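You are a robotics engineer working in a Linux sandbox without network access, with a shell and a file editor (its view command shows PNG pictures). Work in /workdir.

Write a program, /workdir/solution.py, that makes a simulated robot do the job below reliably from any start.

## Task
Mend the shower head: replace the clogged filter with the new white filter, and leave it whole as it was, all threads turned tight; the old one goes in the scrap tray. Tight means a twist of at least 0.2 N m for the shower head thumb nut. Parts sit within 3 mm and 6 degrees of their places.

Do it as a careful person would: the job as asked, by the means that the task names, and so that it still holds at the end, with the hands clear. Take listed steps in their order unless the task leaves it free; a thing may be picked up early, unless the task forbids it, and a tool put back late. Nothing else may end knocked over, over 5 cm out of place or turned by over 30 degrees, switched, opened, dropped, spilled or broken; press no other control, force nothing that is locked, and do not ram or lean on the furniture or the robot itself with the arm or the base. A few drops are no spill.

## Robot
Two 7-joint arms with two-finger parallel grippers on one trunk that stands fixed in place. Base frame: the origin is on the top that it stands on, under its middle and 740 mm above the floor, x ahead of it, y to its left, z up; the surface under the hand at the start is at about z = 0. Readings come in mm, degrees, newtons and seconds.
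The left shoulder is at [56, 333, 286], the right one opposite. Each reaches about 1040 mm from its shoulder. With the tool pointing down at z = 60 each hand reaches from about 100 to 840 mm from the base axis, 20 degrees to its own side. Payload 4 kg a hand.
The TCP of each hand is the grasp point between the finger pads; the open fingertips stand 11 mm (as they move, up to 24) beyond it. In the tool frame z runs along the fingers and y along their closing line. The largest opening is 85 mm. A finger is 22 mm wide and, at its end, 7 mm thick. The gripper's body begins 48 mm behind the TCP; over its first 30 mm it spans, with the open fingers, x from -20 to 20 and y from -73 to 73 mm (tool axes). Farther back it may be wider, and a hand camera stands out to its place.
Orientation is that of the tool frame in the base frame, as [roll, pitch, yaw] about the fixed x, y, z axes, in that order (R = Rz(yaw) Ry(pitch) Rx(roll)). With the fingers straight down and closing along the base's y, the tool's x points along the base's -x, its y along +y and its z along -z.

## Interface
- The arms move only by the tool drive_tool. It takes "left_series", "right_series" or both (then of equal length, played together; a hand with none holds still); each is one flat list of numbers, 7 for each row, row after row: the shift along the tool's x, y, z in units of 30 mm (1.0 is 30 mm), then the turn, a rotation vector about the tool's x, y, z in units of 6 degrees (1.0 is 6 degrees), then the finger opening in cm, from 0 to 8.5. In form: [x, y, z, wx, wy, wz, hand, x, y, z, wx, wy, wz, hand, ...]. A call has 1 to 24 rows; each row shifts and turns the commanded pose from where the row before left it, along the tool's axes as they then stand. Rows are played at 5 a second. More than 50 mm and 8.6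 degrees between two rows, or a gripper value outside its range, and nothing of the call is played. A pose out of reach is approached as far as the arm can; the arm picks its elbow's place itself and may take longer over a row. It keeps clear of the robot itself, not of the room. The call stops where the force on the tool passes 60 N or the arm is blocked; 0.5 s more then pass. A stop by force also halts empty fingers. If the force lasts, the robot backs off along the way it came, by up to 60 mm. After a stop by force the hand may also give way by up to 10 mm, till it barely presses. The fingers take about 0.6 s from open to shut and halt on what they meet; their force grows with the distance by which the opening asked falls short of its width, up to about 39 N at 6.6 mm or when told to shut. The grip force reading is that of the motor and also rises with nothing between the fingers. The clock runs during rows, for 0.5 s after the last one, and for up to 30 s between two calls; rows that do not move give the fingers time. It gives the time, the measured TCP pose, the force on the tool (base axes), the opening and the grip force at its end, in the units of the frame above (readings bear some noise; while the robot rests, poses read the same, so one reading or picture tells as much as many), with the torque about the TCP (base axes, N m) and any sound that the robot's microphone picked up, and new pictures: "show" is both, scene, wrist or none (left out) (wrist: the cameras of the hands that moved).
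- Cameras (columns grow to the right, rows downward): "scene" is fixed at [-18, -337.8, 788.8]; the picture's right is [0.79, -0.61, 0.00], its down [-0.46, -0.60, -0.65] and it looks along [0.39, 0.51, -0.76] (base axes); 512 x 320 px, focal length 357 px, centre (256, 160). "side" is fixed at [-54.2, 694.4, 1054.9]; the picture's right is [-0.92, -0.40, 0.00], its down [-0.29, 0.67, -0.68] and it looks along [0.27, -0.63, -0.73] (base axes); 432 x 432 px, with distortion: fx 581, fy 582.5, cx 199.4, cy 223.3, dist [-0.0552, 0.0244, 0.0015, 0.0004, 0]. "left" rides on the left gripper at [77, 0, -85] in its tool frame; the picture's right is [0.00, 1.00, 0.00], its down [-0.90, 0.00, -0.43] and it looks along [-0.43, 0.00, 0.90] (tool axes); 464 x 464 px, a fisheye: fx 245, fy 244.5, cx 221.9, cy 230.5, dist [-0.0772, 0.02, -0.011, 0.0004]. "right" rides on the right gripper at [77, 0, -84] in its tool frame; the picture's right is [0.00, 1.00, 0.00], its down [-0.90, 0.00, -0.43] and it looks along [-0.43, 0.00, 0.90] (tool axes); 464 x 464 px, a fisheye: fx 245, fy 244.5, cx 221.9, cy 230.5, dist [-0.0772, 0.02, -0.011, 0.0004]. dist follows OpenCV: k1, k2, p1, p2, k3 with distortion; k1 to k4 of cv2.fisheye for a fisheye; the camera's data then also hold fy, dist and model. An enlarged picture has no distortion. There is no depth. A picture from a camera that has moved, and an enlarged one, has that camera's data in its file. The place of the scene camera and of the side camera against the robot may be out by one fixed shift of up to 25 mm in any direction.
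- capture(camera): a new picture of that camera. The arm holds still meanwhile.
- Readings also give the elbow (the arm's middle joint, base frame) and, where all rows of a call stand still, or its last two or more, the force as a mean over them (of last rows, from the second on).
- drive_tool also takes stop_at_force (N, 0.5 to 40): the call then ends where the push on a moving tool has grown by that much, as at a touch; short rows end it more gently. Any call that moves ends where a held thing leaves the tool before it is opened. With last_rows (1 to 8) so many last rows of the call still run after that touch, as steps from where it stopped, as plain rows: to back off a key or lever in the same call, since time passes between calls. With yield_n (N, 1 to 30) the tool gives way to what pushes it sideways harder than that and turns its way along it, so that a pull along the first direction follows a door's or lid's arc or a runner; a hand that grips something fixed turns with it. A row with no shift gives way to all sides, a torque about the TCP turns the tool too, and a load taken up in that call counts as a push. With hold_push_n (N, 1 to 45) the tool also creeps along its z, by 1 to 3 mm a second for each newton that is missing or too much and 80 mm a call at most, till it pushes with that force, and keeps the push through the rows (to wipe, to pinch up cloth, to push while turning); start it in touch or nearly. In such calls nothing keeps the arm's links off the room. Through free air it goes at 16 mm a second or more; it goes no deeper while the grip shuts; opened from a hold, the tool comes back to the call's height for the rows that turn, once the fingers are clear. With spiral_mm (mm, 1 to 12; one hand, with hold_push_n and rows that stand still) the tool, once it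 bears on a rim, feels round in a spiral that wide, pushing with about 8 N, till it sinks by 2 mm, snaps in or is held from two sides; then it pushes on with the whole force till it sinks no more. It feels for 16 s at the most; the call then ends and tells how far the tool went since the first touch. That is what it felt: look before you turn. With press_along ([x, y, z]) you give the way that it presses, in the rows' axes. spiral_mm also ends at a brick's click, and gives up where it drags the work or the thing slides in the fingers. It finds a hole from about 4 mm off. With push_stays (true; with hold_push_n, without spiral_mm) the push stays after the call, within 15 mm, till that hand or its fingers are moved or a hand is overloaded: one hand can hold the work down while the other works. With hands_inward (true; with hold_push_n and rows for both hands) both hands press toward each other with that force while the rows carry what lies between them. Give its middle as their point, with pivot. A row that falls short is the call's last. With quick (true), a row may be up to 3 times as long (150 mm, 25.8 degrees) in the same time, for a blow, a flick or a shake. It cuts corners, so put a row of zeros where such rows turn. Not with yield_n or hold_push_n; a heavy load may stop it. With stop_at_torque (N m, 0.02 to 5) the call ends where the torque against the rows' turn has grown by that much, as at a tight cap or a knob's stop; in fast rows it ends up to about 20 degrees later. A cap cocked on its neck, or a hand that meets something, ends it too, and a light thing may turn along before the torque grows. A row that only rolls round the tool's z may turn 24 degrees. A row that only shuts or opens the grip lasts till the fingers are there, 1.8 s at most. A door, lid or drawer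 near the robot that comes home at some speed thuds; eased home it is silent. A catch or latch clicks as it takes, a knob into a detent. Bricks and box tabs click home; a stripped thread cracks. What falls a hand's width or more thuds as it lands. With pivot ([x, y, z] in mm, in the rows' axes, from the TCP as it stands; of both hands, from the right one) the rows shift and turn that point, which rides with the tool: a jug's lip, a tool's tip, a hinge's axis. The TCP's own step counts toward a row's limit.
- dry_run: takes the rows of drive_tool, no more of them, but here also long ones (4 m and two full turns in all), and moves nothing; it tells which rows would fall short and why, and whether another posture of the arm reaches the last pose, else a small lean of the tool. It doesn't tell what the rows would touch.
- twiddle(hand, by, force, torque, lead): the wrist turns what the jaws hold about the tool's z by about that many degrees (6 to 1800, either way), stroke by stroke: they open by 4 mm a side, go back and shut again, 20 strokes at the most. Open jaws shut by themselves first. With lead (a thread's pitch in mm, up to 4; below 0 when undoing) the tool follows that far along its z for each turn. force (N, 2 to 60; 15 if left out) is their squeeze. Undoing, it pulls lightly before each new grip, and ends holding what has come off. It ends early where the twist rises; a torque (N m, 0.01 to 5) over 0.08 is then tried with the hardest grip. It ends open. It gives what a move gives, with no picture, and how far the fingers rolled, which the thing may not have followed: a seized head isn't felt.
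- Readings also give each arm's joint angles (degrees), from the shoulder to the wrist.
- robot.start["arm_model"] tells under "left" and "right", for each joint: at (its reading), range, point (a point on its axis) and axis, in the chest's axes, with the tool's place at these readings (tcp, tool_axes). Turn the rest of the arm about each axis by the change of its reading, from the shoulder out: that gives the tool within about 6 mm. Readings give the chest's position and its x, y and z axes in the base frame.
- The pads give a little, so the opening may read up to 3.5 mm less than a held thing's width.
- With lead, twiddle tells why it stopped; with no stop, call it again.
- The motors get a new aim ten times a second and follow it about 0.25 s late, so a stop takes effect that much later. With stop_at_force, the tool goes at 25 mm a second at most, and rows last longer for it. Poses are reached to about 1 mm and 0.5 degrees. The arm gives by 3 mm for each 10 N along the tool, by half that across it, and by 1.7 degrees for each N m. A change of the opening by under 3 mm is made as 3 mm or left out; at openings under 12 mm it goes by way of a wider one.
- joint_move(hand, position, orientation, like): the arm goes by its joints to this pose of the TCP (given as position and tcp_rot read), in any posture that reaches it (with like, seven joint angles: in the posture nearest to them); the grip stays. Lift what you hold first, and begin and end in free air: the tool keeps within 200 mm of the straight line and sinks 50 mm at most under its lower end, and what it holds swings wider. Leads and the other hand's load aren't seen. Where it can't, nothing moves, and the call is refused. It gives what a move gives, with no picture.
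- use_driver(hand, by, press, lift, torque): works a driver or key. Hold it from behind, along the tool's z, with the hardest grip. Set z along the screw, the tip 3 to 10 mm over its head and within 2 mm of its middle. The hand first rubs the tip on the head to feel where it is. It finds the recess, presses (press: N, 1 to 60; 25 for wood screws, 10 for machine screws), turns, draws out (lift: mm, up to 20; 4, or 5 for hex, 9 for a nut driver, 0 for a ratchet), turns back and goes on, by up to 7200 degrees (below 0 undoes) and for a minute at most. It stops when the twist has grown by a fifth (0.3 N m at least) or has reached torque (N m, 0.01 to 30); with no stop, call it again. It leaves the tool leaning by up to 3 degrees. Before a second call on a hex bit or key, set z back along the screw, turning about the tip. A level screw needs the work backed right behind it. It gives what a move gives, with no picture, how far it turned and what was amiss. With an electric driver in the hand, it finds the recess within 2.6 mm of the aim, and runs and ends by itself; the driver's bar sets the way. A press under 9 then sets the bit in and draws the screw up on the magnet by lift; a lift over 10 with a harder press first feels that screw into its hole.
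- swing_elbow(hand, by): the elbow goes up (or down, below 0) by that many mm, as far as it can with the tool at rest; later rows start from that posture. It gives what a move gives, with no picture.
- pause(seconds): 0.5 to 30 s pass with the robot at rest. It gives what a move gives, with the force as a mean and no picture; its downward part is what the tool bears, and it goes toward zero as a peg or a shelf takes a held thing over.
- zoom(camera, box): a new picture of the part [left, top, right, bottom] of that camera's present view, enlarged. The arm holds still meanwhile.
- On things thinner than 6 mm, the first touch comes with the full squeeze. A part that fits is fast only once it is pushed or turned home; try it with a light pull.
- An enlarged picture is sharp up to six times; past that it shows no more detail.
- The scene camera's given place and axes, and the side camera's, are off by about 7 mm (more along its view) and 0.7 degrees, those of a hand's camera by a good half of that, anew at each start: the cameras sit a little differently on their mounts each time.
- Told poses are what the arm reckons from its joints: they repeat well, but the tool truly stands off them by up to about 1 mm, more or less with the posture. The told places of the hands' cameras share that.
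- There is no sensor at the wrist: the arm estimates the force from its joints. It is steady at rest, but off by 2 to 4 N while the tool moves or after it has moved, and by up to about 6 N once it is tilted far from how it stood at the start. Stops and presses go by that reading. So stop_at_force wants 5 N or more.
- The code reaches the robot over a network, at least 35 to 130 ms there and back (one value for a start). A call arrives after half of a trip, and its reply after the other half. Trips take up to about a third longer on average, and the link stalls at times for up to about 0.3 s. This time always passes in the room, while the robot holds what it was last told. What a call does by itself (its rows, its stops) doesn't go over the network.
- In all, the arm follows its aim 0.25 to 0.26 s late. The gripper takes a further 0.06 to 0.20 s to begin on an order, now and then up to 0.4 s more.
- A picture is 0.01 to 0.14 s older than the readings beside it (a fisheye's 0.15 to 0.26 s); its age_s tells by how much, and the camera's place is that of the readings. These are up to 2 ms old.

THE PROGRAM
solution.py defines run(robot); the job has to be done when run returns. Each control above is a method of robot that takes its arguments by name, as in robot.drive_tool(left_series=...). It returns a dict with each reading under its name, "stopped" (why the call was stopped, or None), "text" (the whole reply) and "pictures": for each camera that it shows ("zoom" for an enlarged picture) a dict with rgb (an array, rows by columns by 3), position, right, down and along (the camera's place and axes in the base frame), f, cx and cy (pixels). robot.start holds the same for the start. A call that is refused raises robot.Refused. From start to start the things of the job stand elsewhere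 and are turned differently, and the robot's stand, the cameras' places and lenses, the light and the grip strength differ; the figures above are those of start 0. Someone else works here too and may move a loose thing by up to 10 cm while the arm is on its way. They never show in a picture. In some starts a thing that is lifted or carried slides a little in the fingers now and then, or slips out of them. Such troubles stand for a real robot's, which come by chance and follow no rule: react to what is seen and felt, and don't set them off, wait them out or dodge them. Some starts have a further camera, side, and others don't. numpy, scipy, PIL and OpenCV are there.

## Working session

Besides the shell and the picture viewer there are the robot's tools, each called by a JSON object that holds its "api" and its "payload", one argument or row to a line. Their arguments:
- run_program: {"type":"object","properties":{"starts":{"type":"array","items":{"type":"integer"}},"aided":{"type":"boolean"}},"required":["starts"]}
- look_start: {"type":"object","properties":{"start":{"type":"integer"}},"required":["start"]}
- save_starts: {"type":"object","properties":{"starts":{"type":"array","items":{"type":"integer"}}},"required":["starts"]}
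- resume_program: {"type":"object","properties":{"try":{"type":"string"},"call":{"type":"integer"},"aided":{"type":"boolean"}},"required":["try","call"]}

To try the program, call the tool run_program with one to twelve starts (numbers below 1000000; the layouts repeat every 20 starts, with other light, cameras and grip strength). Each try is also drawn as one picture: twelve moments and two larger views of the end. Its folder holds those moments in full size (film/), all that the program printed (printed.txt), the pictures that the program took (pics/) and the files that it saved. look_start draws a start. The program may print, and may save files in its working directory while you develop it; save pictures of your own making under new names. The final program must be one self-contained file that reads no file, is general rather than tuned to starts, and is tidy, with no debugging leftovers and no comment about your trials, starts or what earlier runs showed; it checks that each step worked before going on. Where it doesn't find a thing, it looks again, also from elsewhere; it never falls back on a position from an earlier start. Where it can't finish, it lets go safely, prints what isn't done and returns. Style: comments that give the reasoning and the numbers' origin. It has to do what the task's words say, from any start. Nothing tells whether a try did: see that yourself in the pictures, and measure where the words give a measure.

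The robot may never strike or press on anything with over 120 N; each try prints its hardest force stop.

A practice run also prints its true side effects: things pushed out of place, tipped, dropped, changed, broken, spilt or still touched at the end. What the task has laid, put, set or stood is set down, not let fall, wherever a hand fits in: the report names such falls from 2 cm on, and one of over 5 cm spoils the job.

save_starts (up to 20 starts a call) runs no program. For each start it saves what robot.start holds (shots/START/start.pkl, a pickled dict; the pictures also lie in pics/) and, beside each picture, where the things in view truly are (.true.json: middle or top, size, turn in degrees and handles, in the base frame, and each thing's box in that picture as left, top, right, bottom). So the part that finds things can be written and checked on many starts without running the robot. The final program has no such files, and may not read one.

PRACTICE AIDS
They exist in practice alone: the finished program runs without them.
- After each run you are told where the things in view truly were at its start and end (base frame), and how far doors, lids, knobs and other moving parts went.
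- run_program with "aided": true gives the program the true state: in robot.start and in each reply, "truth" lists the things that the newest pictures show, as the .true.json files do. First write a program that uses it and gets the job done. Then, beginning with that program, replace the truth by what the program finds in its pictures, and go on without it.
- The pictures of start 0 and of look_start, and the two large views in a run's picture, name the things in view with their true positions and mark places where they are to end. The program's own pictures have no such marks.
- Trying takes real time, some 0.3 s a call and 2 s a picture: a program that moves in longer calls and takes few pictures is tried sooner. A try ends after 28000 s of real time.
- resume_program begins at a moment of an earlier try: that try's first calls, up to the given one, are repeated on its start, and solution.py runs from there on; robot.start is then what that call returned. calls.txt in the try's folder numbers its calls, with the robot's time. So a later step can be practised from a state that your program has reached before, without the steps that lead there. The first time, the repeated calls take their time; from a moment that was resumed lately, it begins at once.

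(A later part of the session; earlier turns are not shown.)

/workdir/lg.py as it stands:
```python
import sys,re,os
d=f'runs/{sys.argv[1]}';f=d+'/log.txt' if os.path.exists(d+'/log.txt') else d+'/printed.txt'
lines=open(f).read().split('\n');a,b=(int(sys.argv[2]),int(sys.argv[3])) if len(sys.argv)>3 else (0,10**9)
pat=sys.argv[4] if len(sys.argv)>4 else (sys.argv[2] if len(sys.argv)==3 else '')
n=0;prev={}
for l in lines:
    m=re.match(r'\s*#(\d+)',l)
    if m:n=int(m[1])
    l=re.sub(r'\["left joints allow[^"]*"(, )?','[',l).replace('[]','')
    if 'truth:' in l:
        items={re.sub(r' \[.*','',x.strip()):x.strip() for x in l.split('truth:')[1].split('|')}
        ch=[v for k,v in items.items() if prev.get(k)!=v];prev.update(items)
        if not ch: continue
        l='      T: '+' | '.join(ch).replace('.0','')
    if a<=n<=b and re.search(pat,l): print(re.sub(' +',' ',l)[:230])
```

View /workdir/runs/019_start43/film.png

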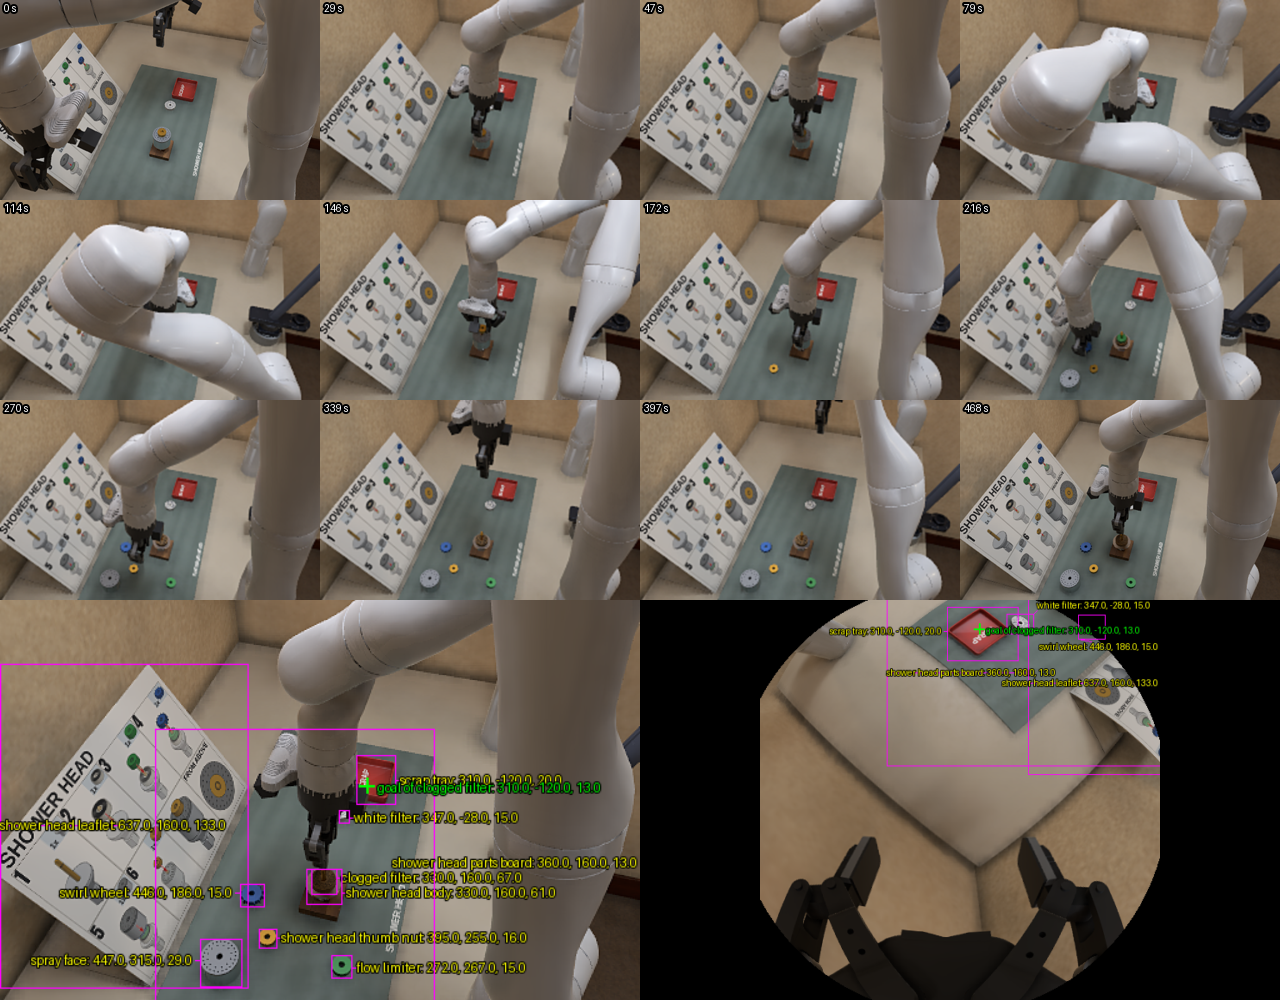

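```bash
cd /workdir && python3 lg.py 019_start36 455 560 | cut -c1-250
```

```text
 #455 t664 take_nut>shut_on at [331.3, 159.9, 130.6] aim [330.9 160.2 130. ] yaw 90 w 26.7 g 40 F [-1.5, 0.0, 1.2] Mz -0.05 
 #456 t668 bring>fasten at [331.9, 161.5, 129.1] aim [330.9 160.2 128.6] yaw -150 w 26.4 g 40 F [-2.3, 2.1, 1.0] Mz 0.00 
 T: white filter [332, 160] z[61, 75] tilt3 | flow limiter [333, 161] z[73, 86] tilt3 | swirl wheel [334, 161] z[84, 97] tilt3 | spray face [333, 160] z[61, 104] tilt3 | thumb nut [334, 161] z[105, 120] tilt3 | body [332, 160] z[9
 fit[113] thumb nut [335.64 162.93 117.95 -0.75 2.57] sup 0.88 lead 78
 #458 t672 fasten>take_nut at [331.5, 160.3, 129.8] aim [330.9 160.2 129.9] yaw 90 w 36.0 g 0 F [-0.4, 0.6, 0.3] Mz -0.10 
 #459 t673 take_nut>shut_on at [331.5, 160.3, 129.9] aim [330.9 160.2 129.9] yaw 90 w 26.7 g 40 F [-0.6, 0.5, 0.5] Mz -0.10 
 #460 t676 bring>fasten at [331.9, 161.2, 128.5] aim [330.9 160.2 128.5] yaw -150 w 26.7 g 40 F [-0.8, 2.6, 0.3] Mz -0.08 
 T: swirl wheel [333, 160] z[84, 97] tilt3 | spray face [332, 160] z[61, 104] tilt3 | thumb nut [334, 161] z[104, 119] tilt3
 fit[114] thumb nut [335.59 162.39 116.87 -0.8 2.73] sup 0.91 lead 84
 #462 t681 fasten>take_nut at [331.3, 160.2, 128.7] aim [330.9 160.2 128.8] yaw 90 w 36.3 g 0 F [-0.3, 1.4, 0.1] Mz 0.01 
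 #463 t682 take_nut>shut_on at [331.3, 160.2, 128.8] aim [330.9 160.2 128.8] yaw 90 w 25.2 g 38 F [-0.4, 1.3, 0.4] Mz 0.01 
 #464 t686 bring>fasten at [332.0, 160.2, 127.6] aim [330.9 160.2 127.4] yaw -150 w 24.9 g 38 F [-1.4, 2.2, 0.7] Mz -0.07 
 T: white filter [332, 159] z[61, 75] tilt3 | flow limiter [332, 160] z[74, 86] tilt3 | spray face [332, 160] z[61, 103] tilt3 | thumb nut [334, 160] z[103, 119] tilt3
 fit[115] thumb nut [335.75 161.94 115.93 -0.24 2.48] sup 0.78 lead 58
 #466 t689 tighten>take_nut at [330.8, 160.3, 127.1] aim [330.9 160.2 127.4] yaw 30 w 35.7 g 0 F [0.8, 1.4, 0.6] Mz -0.10 
 #467 t691 take_nut>shut_on at [330.9, 160.3, 127.2] aim [330.9 160.2 127.4] yaw 30 w 24.9 g 40 F [0.7, 1.4, 0.8] Mz -0.11 
 #468 t732 fasten>tighten at [329.9, 161.0, 125.2] aim [330.9 160.2 127.4] yaw 113 w 38.1 g 0 F [-0.6, 0.4, 0.4] Mz -0.03 STOP the twist at the wrist rose to the torque asked for ['fingers rolled: 443.0', 'strokes: 6', 'stopped: t
 #469 t735 bears_twist>take_nut at [329.1, 161.1, 124.8] aim [330.9 160.2 127.4] yaw 63 w 38.1 g 0 F [0.4, 1.2, 1.4] Mz -0.05 ['left hand out of reach, approached as far as the arm can: row 4 (row 4: joint 6, 7 at its end (1 is at
 #470 t736 take_nut>shut_on at [329.1, 161.1, 124.9] aim [330.9 160.2 127.4] yaw 63 w 26.1 g 40 F [0.4, 1.1, 2.1] Mz -0.05 
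 #471 t737 tighten>bears_twist at [328.0, 160.8, 125.0] aim [330.9 160.2 127.4] yaw 62 w 26.1 g 39 F [1.5, 0.7, 0.7] Mz -0.02 ['left hand out of reach, approached as far as the arm can: row 1 (row 1: joint 6, 7 at its end (1 is at
 #472 t739 tighten>bears_twist at [327.4, 160.7, 125.2] aim [330.9 160.2 127.4] yaw 62 w 25.5 g 40 F [1.1, -0.1, 0.8] Mz -0.01 
 #473 t740 tighten>bears_twist at [326.8, 160.9, 124.9] aim [330.9 160.2 127.4] yaw 62 w 25.5 g 40 F [2.4, -0.8, 0.4] Mz 0.08 
 #474 t741 tighten>bears_twist at [326.4, 160.5, 125.0] aim [330.9 160.2 127.4] yaw 62 w 25.5 g 40 F [4.7, -2.0, 0.5] Mz 0.17 
 #475 t742 tighten>bears_twist at [325.9, 160.6, 125.2] aim [330.9 160.2 127.4] yaw 62 w 25.5 g 40 F [5.8, -1.0, 0.9] Mz 0.15 
 #476 t743 tighten>bears_twist at [325.4, 160.8, 125.4] aim [330.9 160.2 127.4] yaw 62 w 25.5 g 40 F [8.0, -0.5, 0.7] Mz 0.33 
 #477 t746 tighten>bears_twist at [325.9, 160.6, 125.2] aim [330.9 160.2 127.4] yaw 62 w 36.3 g 0 F [-1.2, 1.4, 0.7] Mz -0.06 
 #478 t747 tighten>release at [325.9, 160.6, 125.2] aim [330.9 160.2 127.4] yaw 62 w 39.6 g 0 F [-1.2, 1.4, 0.7] Mz -0.06 
 #479 t748 tighten>release at [321.2, 160.1, 167.6] aim [330.9 160.2 170. ] yaw 61 w 39.6 g 0 F [-0.3, 0.2, 1.2] Mz -0.25 
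Trouble with the thumb nut: the hand did not get there
 #480 t750 let_go>release at [321.1, 160.1, 167.4] aim [321.2 160.1 167.6] yaw 61 w 39.6 g 0 F [-0.4, 0.1, 1.2] Mz -0.25 
 #481 t751 let_go>release at [321.1, 160.1, 167.4] aim [321.2 160.1 170. ] yaw 61 w 39.6 g 0 F [-0.4, 0.1, 1.1] Mz -0.25 
 #482 t752 bring>take_posture at [318.6, 159.0, 194.2] aim [321.2 160.1 330. ] yaw 61 w 39.6 g 0 F [-0.2, 1.0, 0.2] Mz -0.13 ['left hand out of reach, approached as far as the arm can: row 2 (row 2: joint 6, 7 at its end (1 is at 
 #483 t763 bring>take_posture at [325.0, 95.5, 330.3] aim [321.2 160.1 330. ] yaw -0 w 39.6 g 0 F [-0.6, 0.7, 0.8] Mz -0.05 q [ 51 6 12 96 -1 78 -40]
 #484 t765 locate_fallen>travel at [331.6, 160.1, 169.3] aim [330.9 160.2 170. ] yaw 0 w 39.6 g 0 F [0.8, -0.1, -0.2] Mz -0.05 q [ 47 13 18 122 -5 46 -26]
 T: white filter [330, 159] z[61, 73] tilt0 | flow limiter [331, 159] z[73, 84] tilt0 | swirl wheel [331, 159] z[84, 95] tilt0 | spray face [330, 159] z[61, 101] tilt0 | thumb nut [330, 160] z[101, 115] tilt0 | clogged filter [312
 fit[116] thumb nut [330.97 159.78 115.02 0.22 -0.41] sup 0.96 lead 94
 #486 t767 locate>travel at [331.4, 159.5, 170.2] aim [330.9 160.2 170. ] yaw 0 w 39.6 g 0 F [0.7, 0.3, -0.5] Mz -0.06 q [ 47 12 18 122 -5 46 -26]
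 fit[117] thumb nut [331.53 160.42 114.34 0.18 -0.23] sup 0.97 lead 96
 #488 t768 bring>fetch at [331.4, 159.8, 169.9] aim [331.15 159.85 170.1 ] yaw 0 w 45.6 g 0 F [0.7, 0.8, -0.2] Mz -0.06 
 #489 t769 bring>fetch at [331.5, 160.4, 157.1] aim [331.5 160.4 156.9] yaw 0 w 45.3 g 0 F [0.2, 0.4, -0.1] Mz 0.13 
 fit[118] thumb nut [331.34 159.84 115.09 0.06 -0.2 ] sup 0.96 lead 94
 #491 t772 bring>fetch at [331.3, 160.2, 127.4] aim [331.3 159.8 126.9] yaw 0 w 45.3 g 0 F [-0.1, 0.9, 1.1] Mz -0.01 
 #492 t773 fetch>settle at [331.5, 160.2, 126.2] aim [331.3 159.6 126.7] yaw 0 w 45.3 g 0 F [-0.1, 0.9, 0.4] Mz -0.10 
 #493 t774 fetch>settle at [330.9, 159.0, 127.2] aim [331.2 159.5 127.2] yaw 0 w 45.6 g 0 F [0.7, 1.1, 0.9] Mz 0.02 
 #494 t775 fetch>settle at [330.9, 160.5, 127.0] aim [331.5 160.1 126.9] yaw -0 w 45.3 g 0 F [-0.3, 0.3, 0.3] Mz 0.02 
 #495 t776 fetch>shut_on at [331.9, 159.7, 127.3] aim [331.2 160.3 126.95] yaw -0 w 26.7 g 40 F [0.8, 1.1, 1.5] Mz -0.12 
 #496 t778 draw_off>unscrew at [331.4, 159.0, 127.2] aim [331.2 160.3 127.8] yaw 90 w 24.9 g 36 F [-0.1, 0.2, 1.1] Mz -0.06 
 T: white filter [330, 159] z[61, 74] tilt1 | flow limiter [330, 160] z[73, 84] tilt1 | swirl wheel [330, 159] z[84, 96] tilt1 | spray face [330, 159] z[61, 102] tilt1 | thumb nut [330, 159] z[101, 116] tilt1 | body [330, 160] z[9
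 fit[119] thumb nut [331.9 156.9 115.7 0.82 -0.23] sup 0.82 lead 66
 #498 t782 unscrew>take_nut at [331.5, 160.0, 128.2] aim [330.9 160.2 127.6] yaw -150 w 35.7 g 0 F [0.4, 0.2, 0.5] Mz -0.08 
 #499 t784 take_nut>shut_on at [331.3, 160.1, 128.2] aim [330.9 160.2 127.6] yaw -150 w 26.7 g 39 F [-0.1, 0.6, 1.3] Mz -0.13 
 #500 t787 draw_off>unscrew at [332.1, 159.0, 130.0] aim [330.9 160.2 128.4] yaw 90 w 26.4 g 40 F [-0.2, -1.2, 3.5] Mz -0.04 
 T: white filter [330, 161] z[61, 74] tilt1 | flow limiter [331, 161] z[73, 85] tilt1 | swirl wheel [331, 161] z[84, 96] tilt1 | spray face [330, 161] z[61, 102] tilt1 | thumb nut [331, 162] z[102, 116] tilt1 | body [330, 161] z[9
 fit[120] thumb nut [332.34 160.02 116.16 -0.85 0.23] sup 0.87 lead 76
 #502 t791 unscrew>take_nut at [331.7, 160.5, 127.9] aim [330.9 160.2 128.1] yaw -150 w 36.0 g 0 F [0.1, 0.6, 0.5] Mz 0.02 
 #503 t792 take_nut>shut_on at [331.6, 160.5, 128.1] aim [330.9 160.2 128.1] yaw -150 w 27.3 g 39 F [-0.3, 0.7, 1.0] Mz 0.02 
 #504 t796 draw_off>unscrew at [331.4, 158.5, 130.2] aim [330.9 160.2 128.9] yaw 90 w 26.7 g 39 F [0.5, -0.7, 2.4] Mz 0.03 
 T: flow limiter [330, 161] z[73, 84] tilt1 | swirl wheel [330, 161] z[84, 96] tilt1 | thumb nut [330, 162] z[103, 117] tilt1
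 fit[121] thumb nut [331.78 159.48 117.28 -0.7 -0.13] sup 0.88 lead 78
 #506 t800 unscrew>take_nut at [331.7, 159.4, 129.5] aim [330.9 160.2 129.2] yaw -150 w 35.7 g 0 F [1.2, 0.7, 0.3] Mz -0.03 
 #507 t802 take_nut>shut_on at [331.4, 159.7, 129.5] aim [330.9 160.2 129.2] yaw -150 w 25.2 g 39 F [0.6, 1.1, 1.0] Mz -0.01 
 #508 t805 draw_off>unscrew at [331.1, 158.5, 131.7] aim [330.9 160.2 130. ] yaw 90 w 24.9 g 40 F [-1.4, -0.1, 5.5] Mz -0.14 
 T: white filter [330, 160] z[61, 74] tilt1 | thumb nut [330, 162] z[103, 118] tilt1
 fit[122] thumb nut [331.62 159.44 117.89 -1.03 -0.26] sup 0.83 lead 68
 #510 t810 unscrew>take_nut at [331.3, 159.3, 130.3] aim [330.9 160.2 129.8] yaw -150 w 36.0 g 0 F [0.7, 1.2, 0.1] Mz -0.02 
 #511 t811 take_nut>shut_on at [331.3, 159.4, 130.3] aim [330.9 160.2 129.8] yaw -150 w 26.7 g 40 F [0.5, 2.0, 0.8] Mz -0.05 
 #512 t814 draw_off>unscrew at [332.1, 158.0, 132.2] aim [330.9 160.2 130.6] yaw 90 w 26.4 g 39 F [-0.2, -0.1, 3.9] Mz -0.15 
 T: white filter [330, 160] z[61, 73] tilt1 | flow limiter [331, 160] z[73, 84] tilt1 | swirl wheel [331, 161] z[84, 95] tilt1 | spray face [330, 160] z[61, 102] tilt1 | thumb nut [330, 161] z[104, 119] tilt1
 fit[123] thumb nut [332.15 158.94 118.9 -0.72 -0. ] sup 0.90 lead 82
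 #514 t819 unscrew>take_nut at [331.7, 159.7, 131.0] aim [330.9 160.2 130.8] yaw -150 w 36.3 g 0 F [1.0, 0.9, 0.7] Mz 0.03 
 #515 t820 take_nut>shut_on at [331.6, 159.8, 131.0] aim [330.9 160.2 130.8] yaw -150 w 26.7 g 40 F [0.4, 1.4, 0.5] Mz 0.01 
 #516 t824 draw_off>unscrew at [332.1, 159.1, 133.0] aim [330.9 160.2 131.6] yaw 90 w 26.7 g 40 F [-1.0, -0.3, 3.2] Mz -0.06 
 T: white filter [330, 161] z[61, 74] tilt1 | flow limiter [331, 161] z[73, 85] tilt1 | swirl wheel [331, 161] z[84, 96] tilt1 | spray face [330, 161] z[61, 102] tilt1 | thumb nut [330, 162] z[105, 120] tilt1
 fit[124] thumb nut [332.31 160.46 119.77 -0.95 0.06] sup 0.90 lead 82
 #518 t828 unscrew>take_nut at [331.8, 159.7, 131.8] aim [330.9 160.2 131.7] yaw -150 w 36.3 g 0 F [-0.2, 0.0, 1.3] Mz -0.03 
 #519 t830 take_nut>shut_on at [330.9, 159.8, 132.0] aim [330.9 160.2 131.7] yaw -150 w 25.2 g 40 F [0.4, 1.4, 0.2] Mz -0.02 
 #520 t833 draw_off>unscrew at [331.6, 158.8, 134.1] aim [330.9 160.2 132.5] yaw 90 w 24.9 g 39 F [0.3, -0.6, 2.8] Mz -0.07 
 T: white filter [330, 160] z[61, 74] tilt1 | flow limiter [330, 160] z[73, 84] tilt1 | swirl wheel [330, 161] z[84, 95] tilt1 | spray face [330, 160] z[61, 102] tilt1 | thumb nut [330, 161] z[106, 120] tilt1
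 fit[125] thumb nut [331.69 159.09 120.31 -0.85 -0.04] sup 0.82 lead 66
 #522 t837 unscrew>take_nut at [331.3, 159.9, 132.0] aim [330.9 160.2 132.2] yaw -150 w 36.0 g 0 F [-0.6, -0.2, 0.8] Mz -0.06 
 #523 t839 take_nut>shut_on at [331.3, 160.0, 132.0] aim [330.9 160.2 132.2] yaw -150 w 26.7 g 39 F [-0.2, 0.0, 0.8] Mz -0.08 
 #524 t842 draw_off>unscrew at [331.7, 159.2, 134.1] aim [330.9 160.2 133. ] yaw 90 w 26.4 g 40 F [0.3, -1.2, 4.0] Mz 0.00 
 T: white filter [330, 161] z[61, 74] tilt1 | flow limiter [330, 161] z[73, 85] tilt1 | swirl wheel [331, 161] z[84, 96] tilt1 | spray face [330, 161] z[61, 102] tilt1 | thumb nut [330, 162] z[107, 122] tilt1
 fit[126] thumb nut [332.2 160.25 121.5 -0.75 -0.08] sup 0.87 lead 76
 #526 t844 draw_off>unscrew at [331.7, 160.2, 140.0] aim [330.9 160.2 141. ] yaw 90 w 26.4 g 40 F [0.6, 0.9, -2.3] Mz -0.12 
 T: white filter [330, 161] z[67, 80] tilt2 | flow limiter [330, 162] z[79, 91] tilt2 | swirl wheel [330, 162] z[90, 102] tilt2 | spray face [330, 162] z[66, 108] tilt2 | thumb nut [330, 163] z[113, 128] tilt2 | body [330, 162] z[
 jets 107.0 (12)
 #528 t845 draw_off>unscrew at [331.5, 159.9, 134.1] aim [331.3 160.2 132.5] yaw 90 w 26.4 g 40 F [0.6, 0.5, 4.1] Mz 0.12 
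 #529 t849 unscrew>take_nut at [331.0, 159.8, 133.3] aim [330.9 160.2 133.4] yaw -150 w 36.0 g 0 F [0.8, 0.4, 1.0] Mz 0.01 
 #530 t851 take_nut>shut_on at [331.0, 159.9, 133.4] aim [330.9 160.2 133.4] yaw -150 w 26.7 g 40 F [0.7, 1.2, 1.3] Mz -0.02 
 #531 t854 draw_off>unscrew at [331.7, 159.4, 135.4] aim [330.9 160.2 134.2] yaw 90 w 26.7 g 39 F [0.8, -0.5, 3.0] Mz -0.03 
 T: white filter [330, 161] z[61, 74] tilt1 | flow limiter [330, 161] z[73, 84] tilt1 | swirl wheel [330, 161] z[84, 96] tilt1 | spray face [330, 161] z[61, 102] tilt1 | thumb nut [330, 162] z[108, 122] tilt1 | body [330, 161] z[9
 fit[128] thumb nut [331.89 159.52 122.1 -0.62 -0.16] sup 0.92 lead 86
 #533 t856 draw_off>unscrew at [330.9, 160.6, 141.0] aim [330.9 160.2 142.2] yaw 90 w 26.7 g 39 F [2.0, 1.4, -2.4] Mz -0.15 
 T: white filter [330, 161] z[66, 80] tilt1 | flow limiter [330, 161] z[78, 90] tilt1 | swirl wheel [330, 162] z[89, 101] tilt1 | spray face [330, 161] z[66, 108] tilt1 | thumb nut [329, 163] z[113, 128] tilt1 | body [330, 161] z[
 jets 107.1 (12)
 #535 t858 draw_off>unscrew at [331.8, 159.9, 135.5] aim [330.9 160.4 133.6] yaw 90 w 26.7 g 39 F [0.4, 0.2, 3.2] Mz 0.10 
 #536 t862 unscrew>take_nut at [330.7, 160.0, 134.3] aim [330.9 160.2 134. ] yaw -150 w 35.7 g 0 F [-0.9, 1.0, 0.6] Mz -0.07 
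 #537 t863 take_nut>shut_on at [330.8, 160.2, 133.3] aim [330.9 160.2 134. ] yaw -150 w 25.2 g 40 F [-0.2, 0.9, 0.7] Mz 0.08 
 #538 t866 draw_off>unscrew at [330.5, 159.4, 135.3] aim [330.9 160.2 134.8] yaw 90 w 25.2 g 40 F [2.2, -1.1, 3.7] Mz -0.09 
 T: white filter [330, 161] z[61, 74] tilt1 | flow limiter [330, 161] z[73, 85] tilt1 | swirl wheel [330, 162] z[84, 96] tilt1 | spray face [330, 161] z[60, 102] tilt1 | thumb nut [329, 162] z[109, 123] tilt0 | body [330, 161] z[8
 fit[130] thumb nut [330.77 159.63 123.38 0.32 -0.03] sup 0.81 lead 64
 #540 t868 draw_off>unscrew at [330.5, 160.4, 141.9] aim [330.9 160.2 142.8] yaw 90 w 25.2 g 40 F [0.7, 0.7, -0.9] Mz -0.14 
 T: white filter [330, 160] z[61, 73] tilt0 | flow limiter [330, 160] z[73, 84] tilt0 | swirl wheel [330, 160] z[84, 95] tilt0 | spray face [330, 159] z[61, 101] tilt0 | thumb nut [329, 163] z[116, 130] tilt0 | body [330, 160] z[9
 jets 101.2 (14)
 #542 t869 fetch>draw_off at [330.4, 160.1, 145.7] aim [330.7 160.3 145.9] yaw 90 w 25.2 g 40 F [0.1, -0.4, 0.0] Mz -0.11 
 T: thumb nut [329, 163] z[119, 133] tilt0
 fit[132] thumb nut [330.54 160.62 133.66 0.47 0.07] sup 0.76 lead 54
 #544 t872 find_tip>travel at [295.6, 160.0, 169.8] aim [295.9 160.2 170. ] yaw 0 w 25.2 g 40 F [0.7, 0.2, 0.8] Mz -0.14 q [ 69 10 39 127 -9 46 -24]
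 T: thumb nut [296, 161] z[144, 158] tilt0
 fit[133] tip [331.44 160.41 112. -0. -0. ] sup 0.98 lead 47
 fit[134] thumb nut [296.45 160.99 157.35 0.08 0.06] sup 0.78 lead 58
 #547 t874 bring_over>settle at [330.7, 160.2, 169.7] aim [330.8 159.5 169.9] yaw 0 w 25.2 g 39 F [1.2, 0.2, -0.9] Mz 0.11 
 #548 t874 bring_over>settle at [331.0, 159.2, 169.4] aim [330.7 159.1 169.9] yaw 0 w 25.2 g 40 F [0.7, 0.6, -0.3] Mz 0.04 
 #549 t876 bring_over>settle at [330.1, 158.8, 170.5] aim [330.5 159.4 170.1] yaw 0 w 25.2 g 40 F [-0.1, -0.3, 0.5] Mz -0.14 
 #550 t877 fasten>enter at [330.2, 159.1, 144.1] aim [330.3 159.1 144.4] yaw 0 w 25.2 g 40 F [0.9, -1.1, 0.1] Mz 0.05 
 #551 t878 enter>press at [330.3, 158.9, 143.6] aim [330.2 159.1 143.3] yaw -0 w 25.2 g 40 F [0.0, -0.4, -0.1] Mz 0.05 
 T: thumb nut [330, 160] z[117, 131] tilt0
 fit[135] thumb nut [331.02 159.6 131.18 0.27 0.12] sup 0.80 lead 62
 #553 t880 bring_over>settle at [330.7, 160.0, 143.5] aim [330.7 159.8 143.3] yaw -0 w 25.2 g 40 F [0.5, 0.6, -0.2] Mz 0.09 
 #554 t881 bring_over>settle at [330.6, 159.6, 143.4] aim [330.8 159.5 143.5] yaw -0 w 25.2 g 40 F [0.6, 0.6, 0.1] Mz 0.07 
 #555 t882 enter>press at [330.7, 159.4, 141.6] aim [330.7 159.6 141.4] yaw -0 w 25.2 g 40 F [0.5, 0.6, 1.1] Mz 0.02 
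 #556 t883 enter>press at [330.8, 159.3, 139.5] aim [330.7 159.6 139.4] yaw -0 w 25.2 g 40 F [0.7, 0.4, 0.6] Mz 0.07 
 #557 t884 enter>press at [330.7, 159.5, 137.3] aim [330.7 159.6 137.4] yaw -0 w 25.2 g 40 F [0.9, 1.0, -0.1] Mz 0.09 
 #558 t885 enter>press at [330.3, 159.1, 134.6] aim [330.7 159.6 135.4] yaw -0 w 25.2 g 40 F [0.7, -0.4, -3.1] Mz 0.02 
 #559 t886 enter>press at [330.7, 159.1, 134.5] aim [330.7 159.6 133.4] yaw -0 w 25.2 g 40 F [0.3, 0.2, 1.1] Mz 0.00 
 #560 t887 enter>press at [330.9, 159.0, 134.5] aim [330.7 159.6 131.4] yaw -0 w 25.2 g 40 F [-0.4, 0.6, 7.9] Mz 0.01 
```

```bash
cd /workdir && python3 lg.py 019_start38 0 9999 'T: |=====|Trouble|REST|fit.*filter' | cut -c1-250
```

```text
===== find the head, the tray and the white filter call 0
 T: white filter [270, -72] z[9, 21] tilt0 | spray face [280, 110] z[61, 101] tilt0 | thumb nut [280, 110] z[101, 115] tilt0 | body [280, 110] z[9, 112] tilt0 | scrap tray [260, -170] z[9, 31] tilt0
 fit[9] filter [270.85 -72.64 21.04 0.05 -0.07] sup 1.00 lead 302
===== take off the thumb nut call 30
 T: spray face [280, 109] z[61, 101] tilt1 | thumb nut [280, 109] z[101, 116] tilt1 | body [280, 109] z[9, 112] tilt1
 T: spray face [280, 109] z[61, 102] tilt1 | thumb nut [280, 109] z[102, 116] tilt1 | body [280, 109] z[9, 113] tilt1
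 T: spray face [281, 109] z[61, 102] tilt0 | thumb nut [280, 109] z[103, 118] tilt0 | body [280, 110] z[9, 113] tilt0
 T: spray face [281, 109] z[61, 102] tilt1 | thumb nut [281, 108] z[104, 118] tilt1 | body [280, 109] z[9, 113] tilt1
 T: spray face [281, 110] z[61, 101] tilt0 | thumb nut [280, 109] z[104, 119] tilt0 | body [280, 109] z[9, 112] tilt0
 T: spray face [281, 110] z[61, 102] tilt0 | thumb nut [280, 110] z[106, 120] tilt0 | body [280, 110] z[9, 113] tilt0
 T: spray face [281, 110] z[61, 101] tilt0 | thumb nut [280, 109] z[106, 120] tilt0 | body [280, 109] z[9, 112] tilt0
 T: spray face [281, 110] z[61, 102] tilt0 | thumb nut [280, 109] z[107, 121] tilt0 | body [280, 110] z[9, 113] tilt0
 T: spray face [281, 110] z[69, 109] tilt0 | thumb nut [280, 110] z[115, 129] tilt0 | body [280, 110] z[17, 120] tilt0
 T: spray face [281, 109] z[61, 101] tilt0 | thumb nut [280, 109] z[108, 122] tilt0 | body [280, 109] z[9, 112] tilt0
 T: spray face [281, 110] z[70, 110] tilt0 | thumb nut [280, 109] z[116, 131] tilt0 | body [280, 110] z[18, 121] tilt0
 T: spray face [281, 110] z[62, 102] tilt0 | thumb nut [281, 110] z[109, 123] tilt0 | body [280, 110] z[10, 113] tilt0
 T: spray face [281, 110] z[70, 111] tilt0 | thumb nut [280, 110] z[118, 132] tilt0 | body [280, 110] z[18, 122] tilt0
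 T: spray face [281, 109] z[61, 101] tilt0 | thumb nut [281, 109] z[110, 124] tilt0 | body [280, 110] z[9, 112] tilt0
 T: swirl wheel [280, 110] z[84, 95] tilt0 | spray face [280, 109] z[61, 101] tilt0 | thumb nut [281, 109] z[118, 132] tilt0
 T: thumb nut [281, 110] z[120, 134] tilt0
 T: thumb nut [370, 201] z[9, 23] tilt0
===== take off the spray face call 105
 T: swirl wheel [281, 110] z[84, 95] tilt0
 T: flow limiter [281, 110] z[73, 84] tilt0 | swirl wheel [280, 109] z[84, 95] tilt0 | spray face [281, 109] z[120, 160] tilt0 | clogged filter [280, 110] z[61, 73] tilt0
 T: spray face [399, 290] z[9, 49] tilt0
===== take off the swirl wheel call 125
 T: swirl wheel [281, 109] z[84, 95] tilt0
 T: swirl wheel [281, 109] z[120, 131] tilt1
Trouble with the swirl wheel: stopped in row 4 (left hand): the held thing left the tool; the commanded pose is now the measured one
 T: swirl wheel [401, 121] z[9, 20] tilt0
 REST[41] swirl wheel [401.78 120.48 14.9 ] up [0. 0.01 1. ] sup 0.91
 T: swirl wheel [401, 120] z[24, 35] tilt0
 T: swirl wheel [380, 41] z[9, 20] tilt0
===== take off the flow limiter call 177
 T: flow limiter [281, 110] z[120, 131] tilt0
 T: flow limiter [400, 390] z[9, 20] tilt0
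===== lay the clogged filter in the scrap tray call 200
 fit[50] filter [280.74 109.69 72.6 -0.17 -0.47] sup 0.80 lead 184
 fit[51] filter [280.57 109.36 72.93 -0.14 -0.32] sup 0.85 lead 214
 T: clogged filter [280, 109] z[61, 73] tilt0
 T: clogged filter [280, 109] z[68, 80] tilt0
 T: clogged filter [280, 109] z[76, 89] tilt0
 T: clogged filter [280, 109] z[84, 96] tilt0
 T: clogged filter [280, 109] z[93, 105] tilt1
 T: clogged filter [280, 109] z[101, 113] tilt1
 T: clogged filter [280, 109] z[108, 120] tilt1
 T: clogged filter [280, 109] z[120, 132] tilt1
 fit[59] filter [280.09 109.58 131.61 0.3 -0.5 ] sup 0.91 lead 252
 T: clogged filter [219, -164] z[146, 158] tilt0
 fit[61] filter [ 218.82 -164.74 157.61 0.07 0.17] sup 0.89 lead 240
 T: clogged filter [262, -170] z[13, 25] tilt0
 fit[63] filter [ 262.69 -170.98 25.2 -0.11 0.03] sup 0.99 lead 298
===== put on the white filter call 240
 fit[64] filter [270.55 -72.78 20.73 0.04 -0.1 ] sup 0.99 lead 300
 fit[65] filter [270.64 -71.88 20.87 -0.26 0.02] sup 0.99 lead 300
 T: white filter [271, -72] z[24, 36] tilt0
 fit[66] filter [271.41 -72.33 35.97 -0.4 -0.05] sup 0.92 lead 254
 T: white filter [245, 110] z[145, 157] tilt0
 fit[68] filter [245.22 109.67 157.14 0.1 -0.72] sup 0.94 lead 266
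 T: white filter [279, 110] z[117, 129] tilt0
 fit[69] filter [279.58 109.61 128.98 0.11 -0.4 ] sup 0.93 lead 262
 T: white filter [280, 109] z[61, 73] tilt0 | body [280, 109] z[9, 112] tilt0
 fit[70] filter [280. 109.06 72.85 -0.04 -0.14] sup 0.80 lead 182
===== put on the flow limiter call 285
 T: flow limiter [399, 389] z[24, 35] tilt0
 T: flow limiter [245, 109] z[143, 154] tilt0
 T: flow limiter [280, 109] z[117, 128] tilt0
 T: flow limiter [280, 109] z[73, 84] tilt0
===== put on the swirl wheel call 320
 T: swirl wheel [381, 40] z[24, 35] tilt0
 T: swirl wheel [246, 110] z[145, 156] tilt0
 T: swirl wheel [246, 109] z[145, 156] tilt0
 T: swirl wheel [279, 110] z[117, 128] tilt0
 T: swirl wheel [280, 110] z[84, 95] tilt0
===== put on the spray face call 357
 T: spray face [399, 289] z[23, 63] tilt0
Trouble with the spray face: stopped in row 9 (left hand): the held thing left the tool; the commanded pose is now the measured one
 T: spray face [331, 217] z[9, 49] tilt180
 REST[91] spray face [374.88 256.83 37.02] up [-0.66 -0.6 0.45] sup 0.09
 REST[96] spray face [272.7 113.67 40.18] up [ 0.31 -0.95 -0.03] sup 0.22
 REST[100] spray face [331.79 217.28 29.63] up [-0. -0. -1.] sup 0.74
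 T: spray face [401, 281] z[9, 49] tilt180
 REST[104] spray face [402.15 281.46 29.7 ] up [-0. -0. -1.] sup 0.73
 T: spray face [403, 279] z[7, 67] tilt90
 REST[108] spray face [403.86 277.62 34.62] up [-0.01 -1. 0.02] sup 0.88
 T: spray face [400, 283] z[9, 49] tilt0
 REST[112] spray face [400.31 282.4 29.14] up [0. 0. 1.] sup 0.78
 T: spray face [399, 283] z[24, 64] tilt0
 T: spray face [245, 110] z[128, 168] tilt0
 T: spray face [245, 110] z[128, 169] tilt0
 T: spray face [280, 110] z[80, 120] tilt0
 T: spray face [280, 110] z[61, 101] tilt0
===== screw the thumb nut tight call 500
 T: thumb nut [370, 200] z[24, 38] tilt0
 T: thumb nut [246, 110] z[140, 154] tilt0
 T: thumb nut [281, 109] z[118, 132] tilt0
 T: thumb nut [280, 110] z[108, 122] tilt0 | body [280, 110] z[9, 112] tilt0
 T: white filter [280, 109] z[61, 73] tilt1 | swirl wheel [281, 109] z[84, 95] tilt1 | spray face [281, 110] z[61, 101] tilt1 | thumb nut [281, 109] z[107, 121] tilt1 | body [281, 109] z[9, 112] tilt1
 T: white filter [280, 109] z[61, 74] tilt1 | swirl wheel [281, 110] z[84, 96] tilt1 | spray face [281, 110] z[61, 102] tilt1 | thumb nut [282, 110] z[106, 120] tilt1 | body [281, 110] z[9, 113] tilt1
 T: white filter [281, 109] z[61, 74] tilt1 | swirl wheel [282, 109] z[84, 96] tilt1 | thumb nut [282, 110] z[105, 120] tilt1 | body [281, 109] z[9, 113] tilt1
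 T: white filter [280, 109] z[61, 73] tilt1 | swirl wheel [281, 109] z[84, 95] tilt1 | spray face [281, 109] z[61, 102] tilt1 | thumb nut [281, 109] z[104, 119] tilt1
 T: white filter [281, 109] z[61, 74] tilt1 | swirl wheel [282, 110] z[84, 96] tilt1 | spray face [281, 110] z[61, 102] tilt1 | thumb nut [282, 110] z[103, 118] tilt1 | body [281, 110] z[9, 113] tilt1
 T: white filter [280, 109] z[61, 73] tilt0 | swirl wheel [280, 110] z[84, 95] tilt0 | spray face [280, 110] z[61, 101] tilt0 | thumb nut [280, 110] z[103, 117] tilt0 | body [280, 110] z[9, 112] tilt0
 T: white filter [280, 110] z[62, 74] tilt0 | swirl wheel [280, 111] z[85, 96] tilt0 | thumb nut [280, 110] z[101, 115] tilt0
===== check the head and the tray call 566
 fit[135] filter [ 263.12 -170.7 24.75 -0.21 0.03] sup 0.98 lead 294
```

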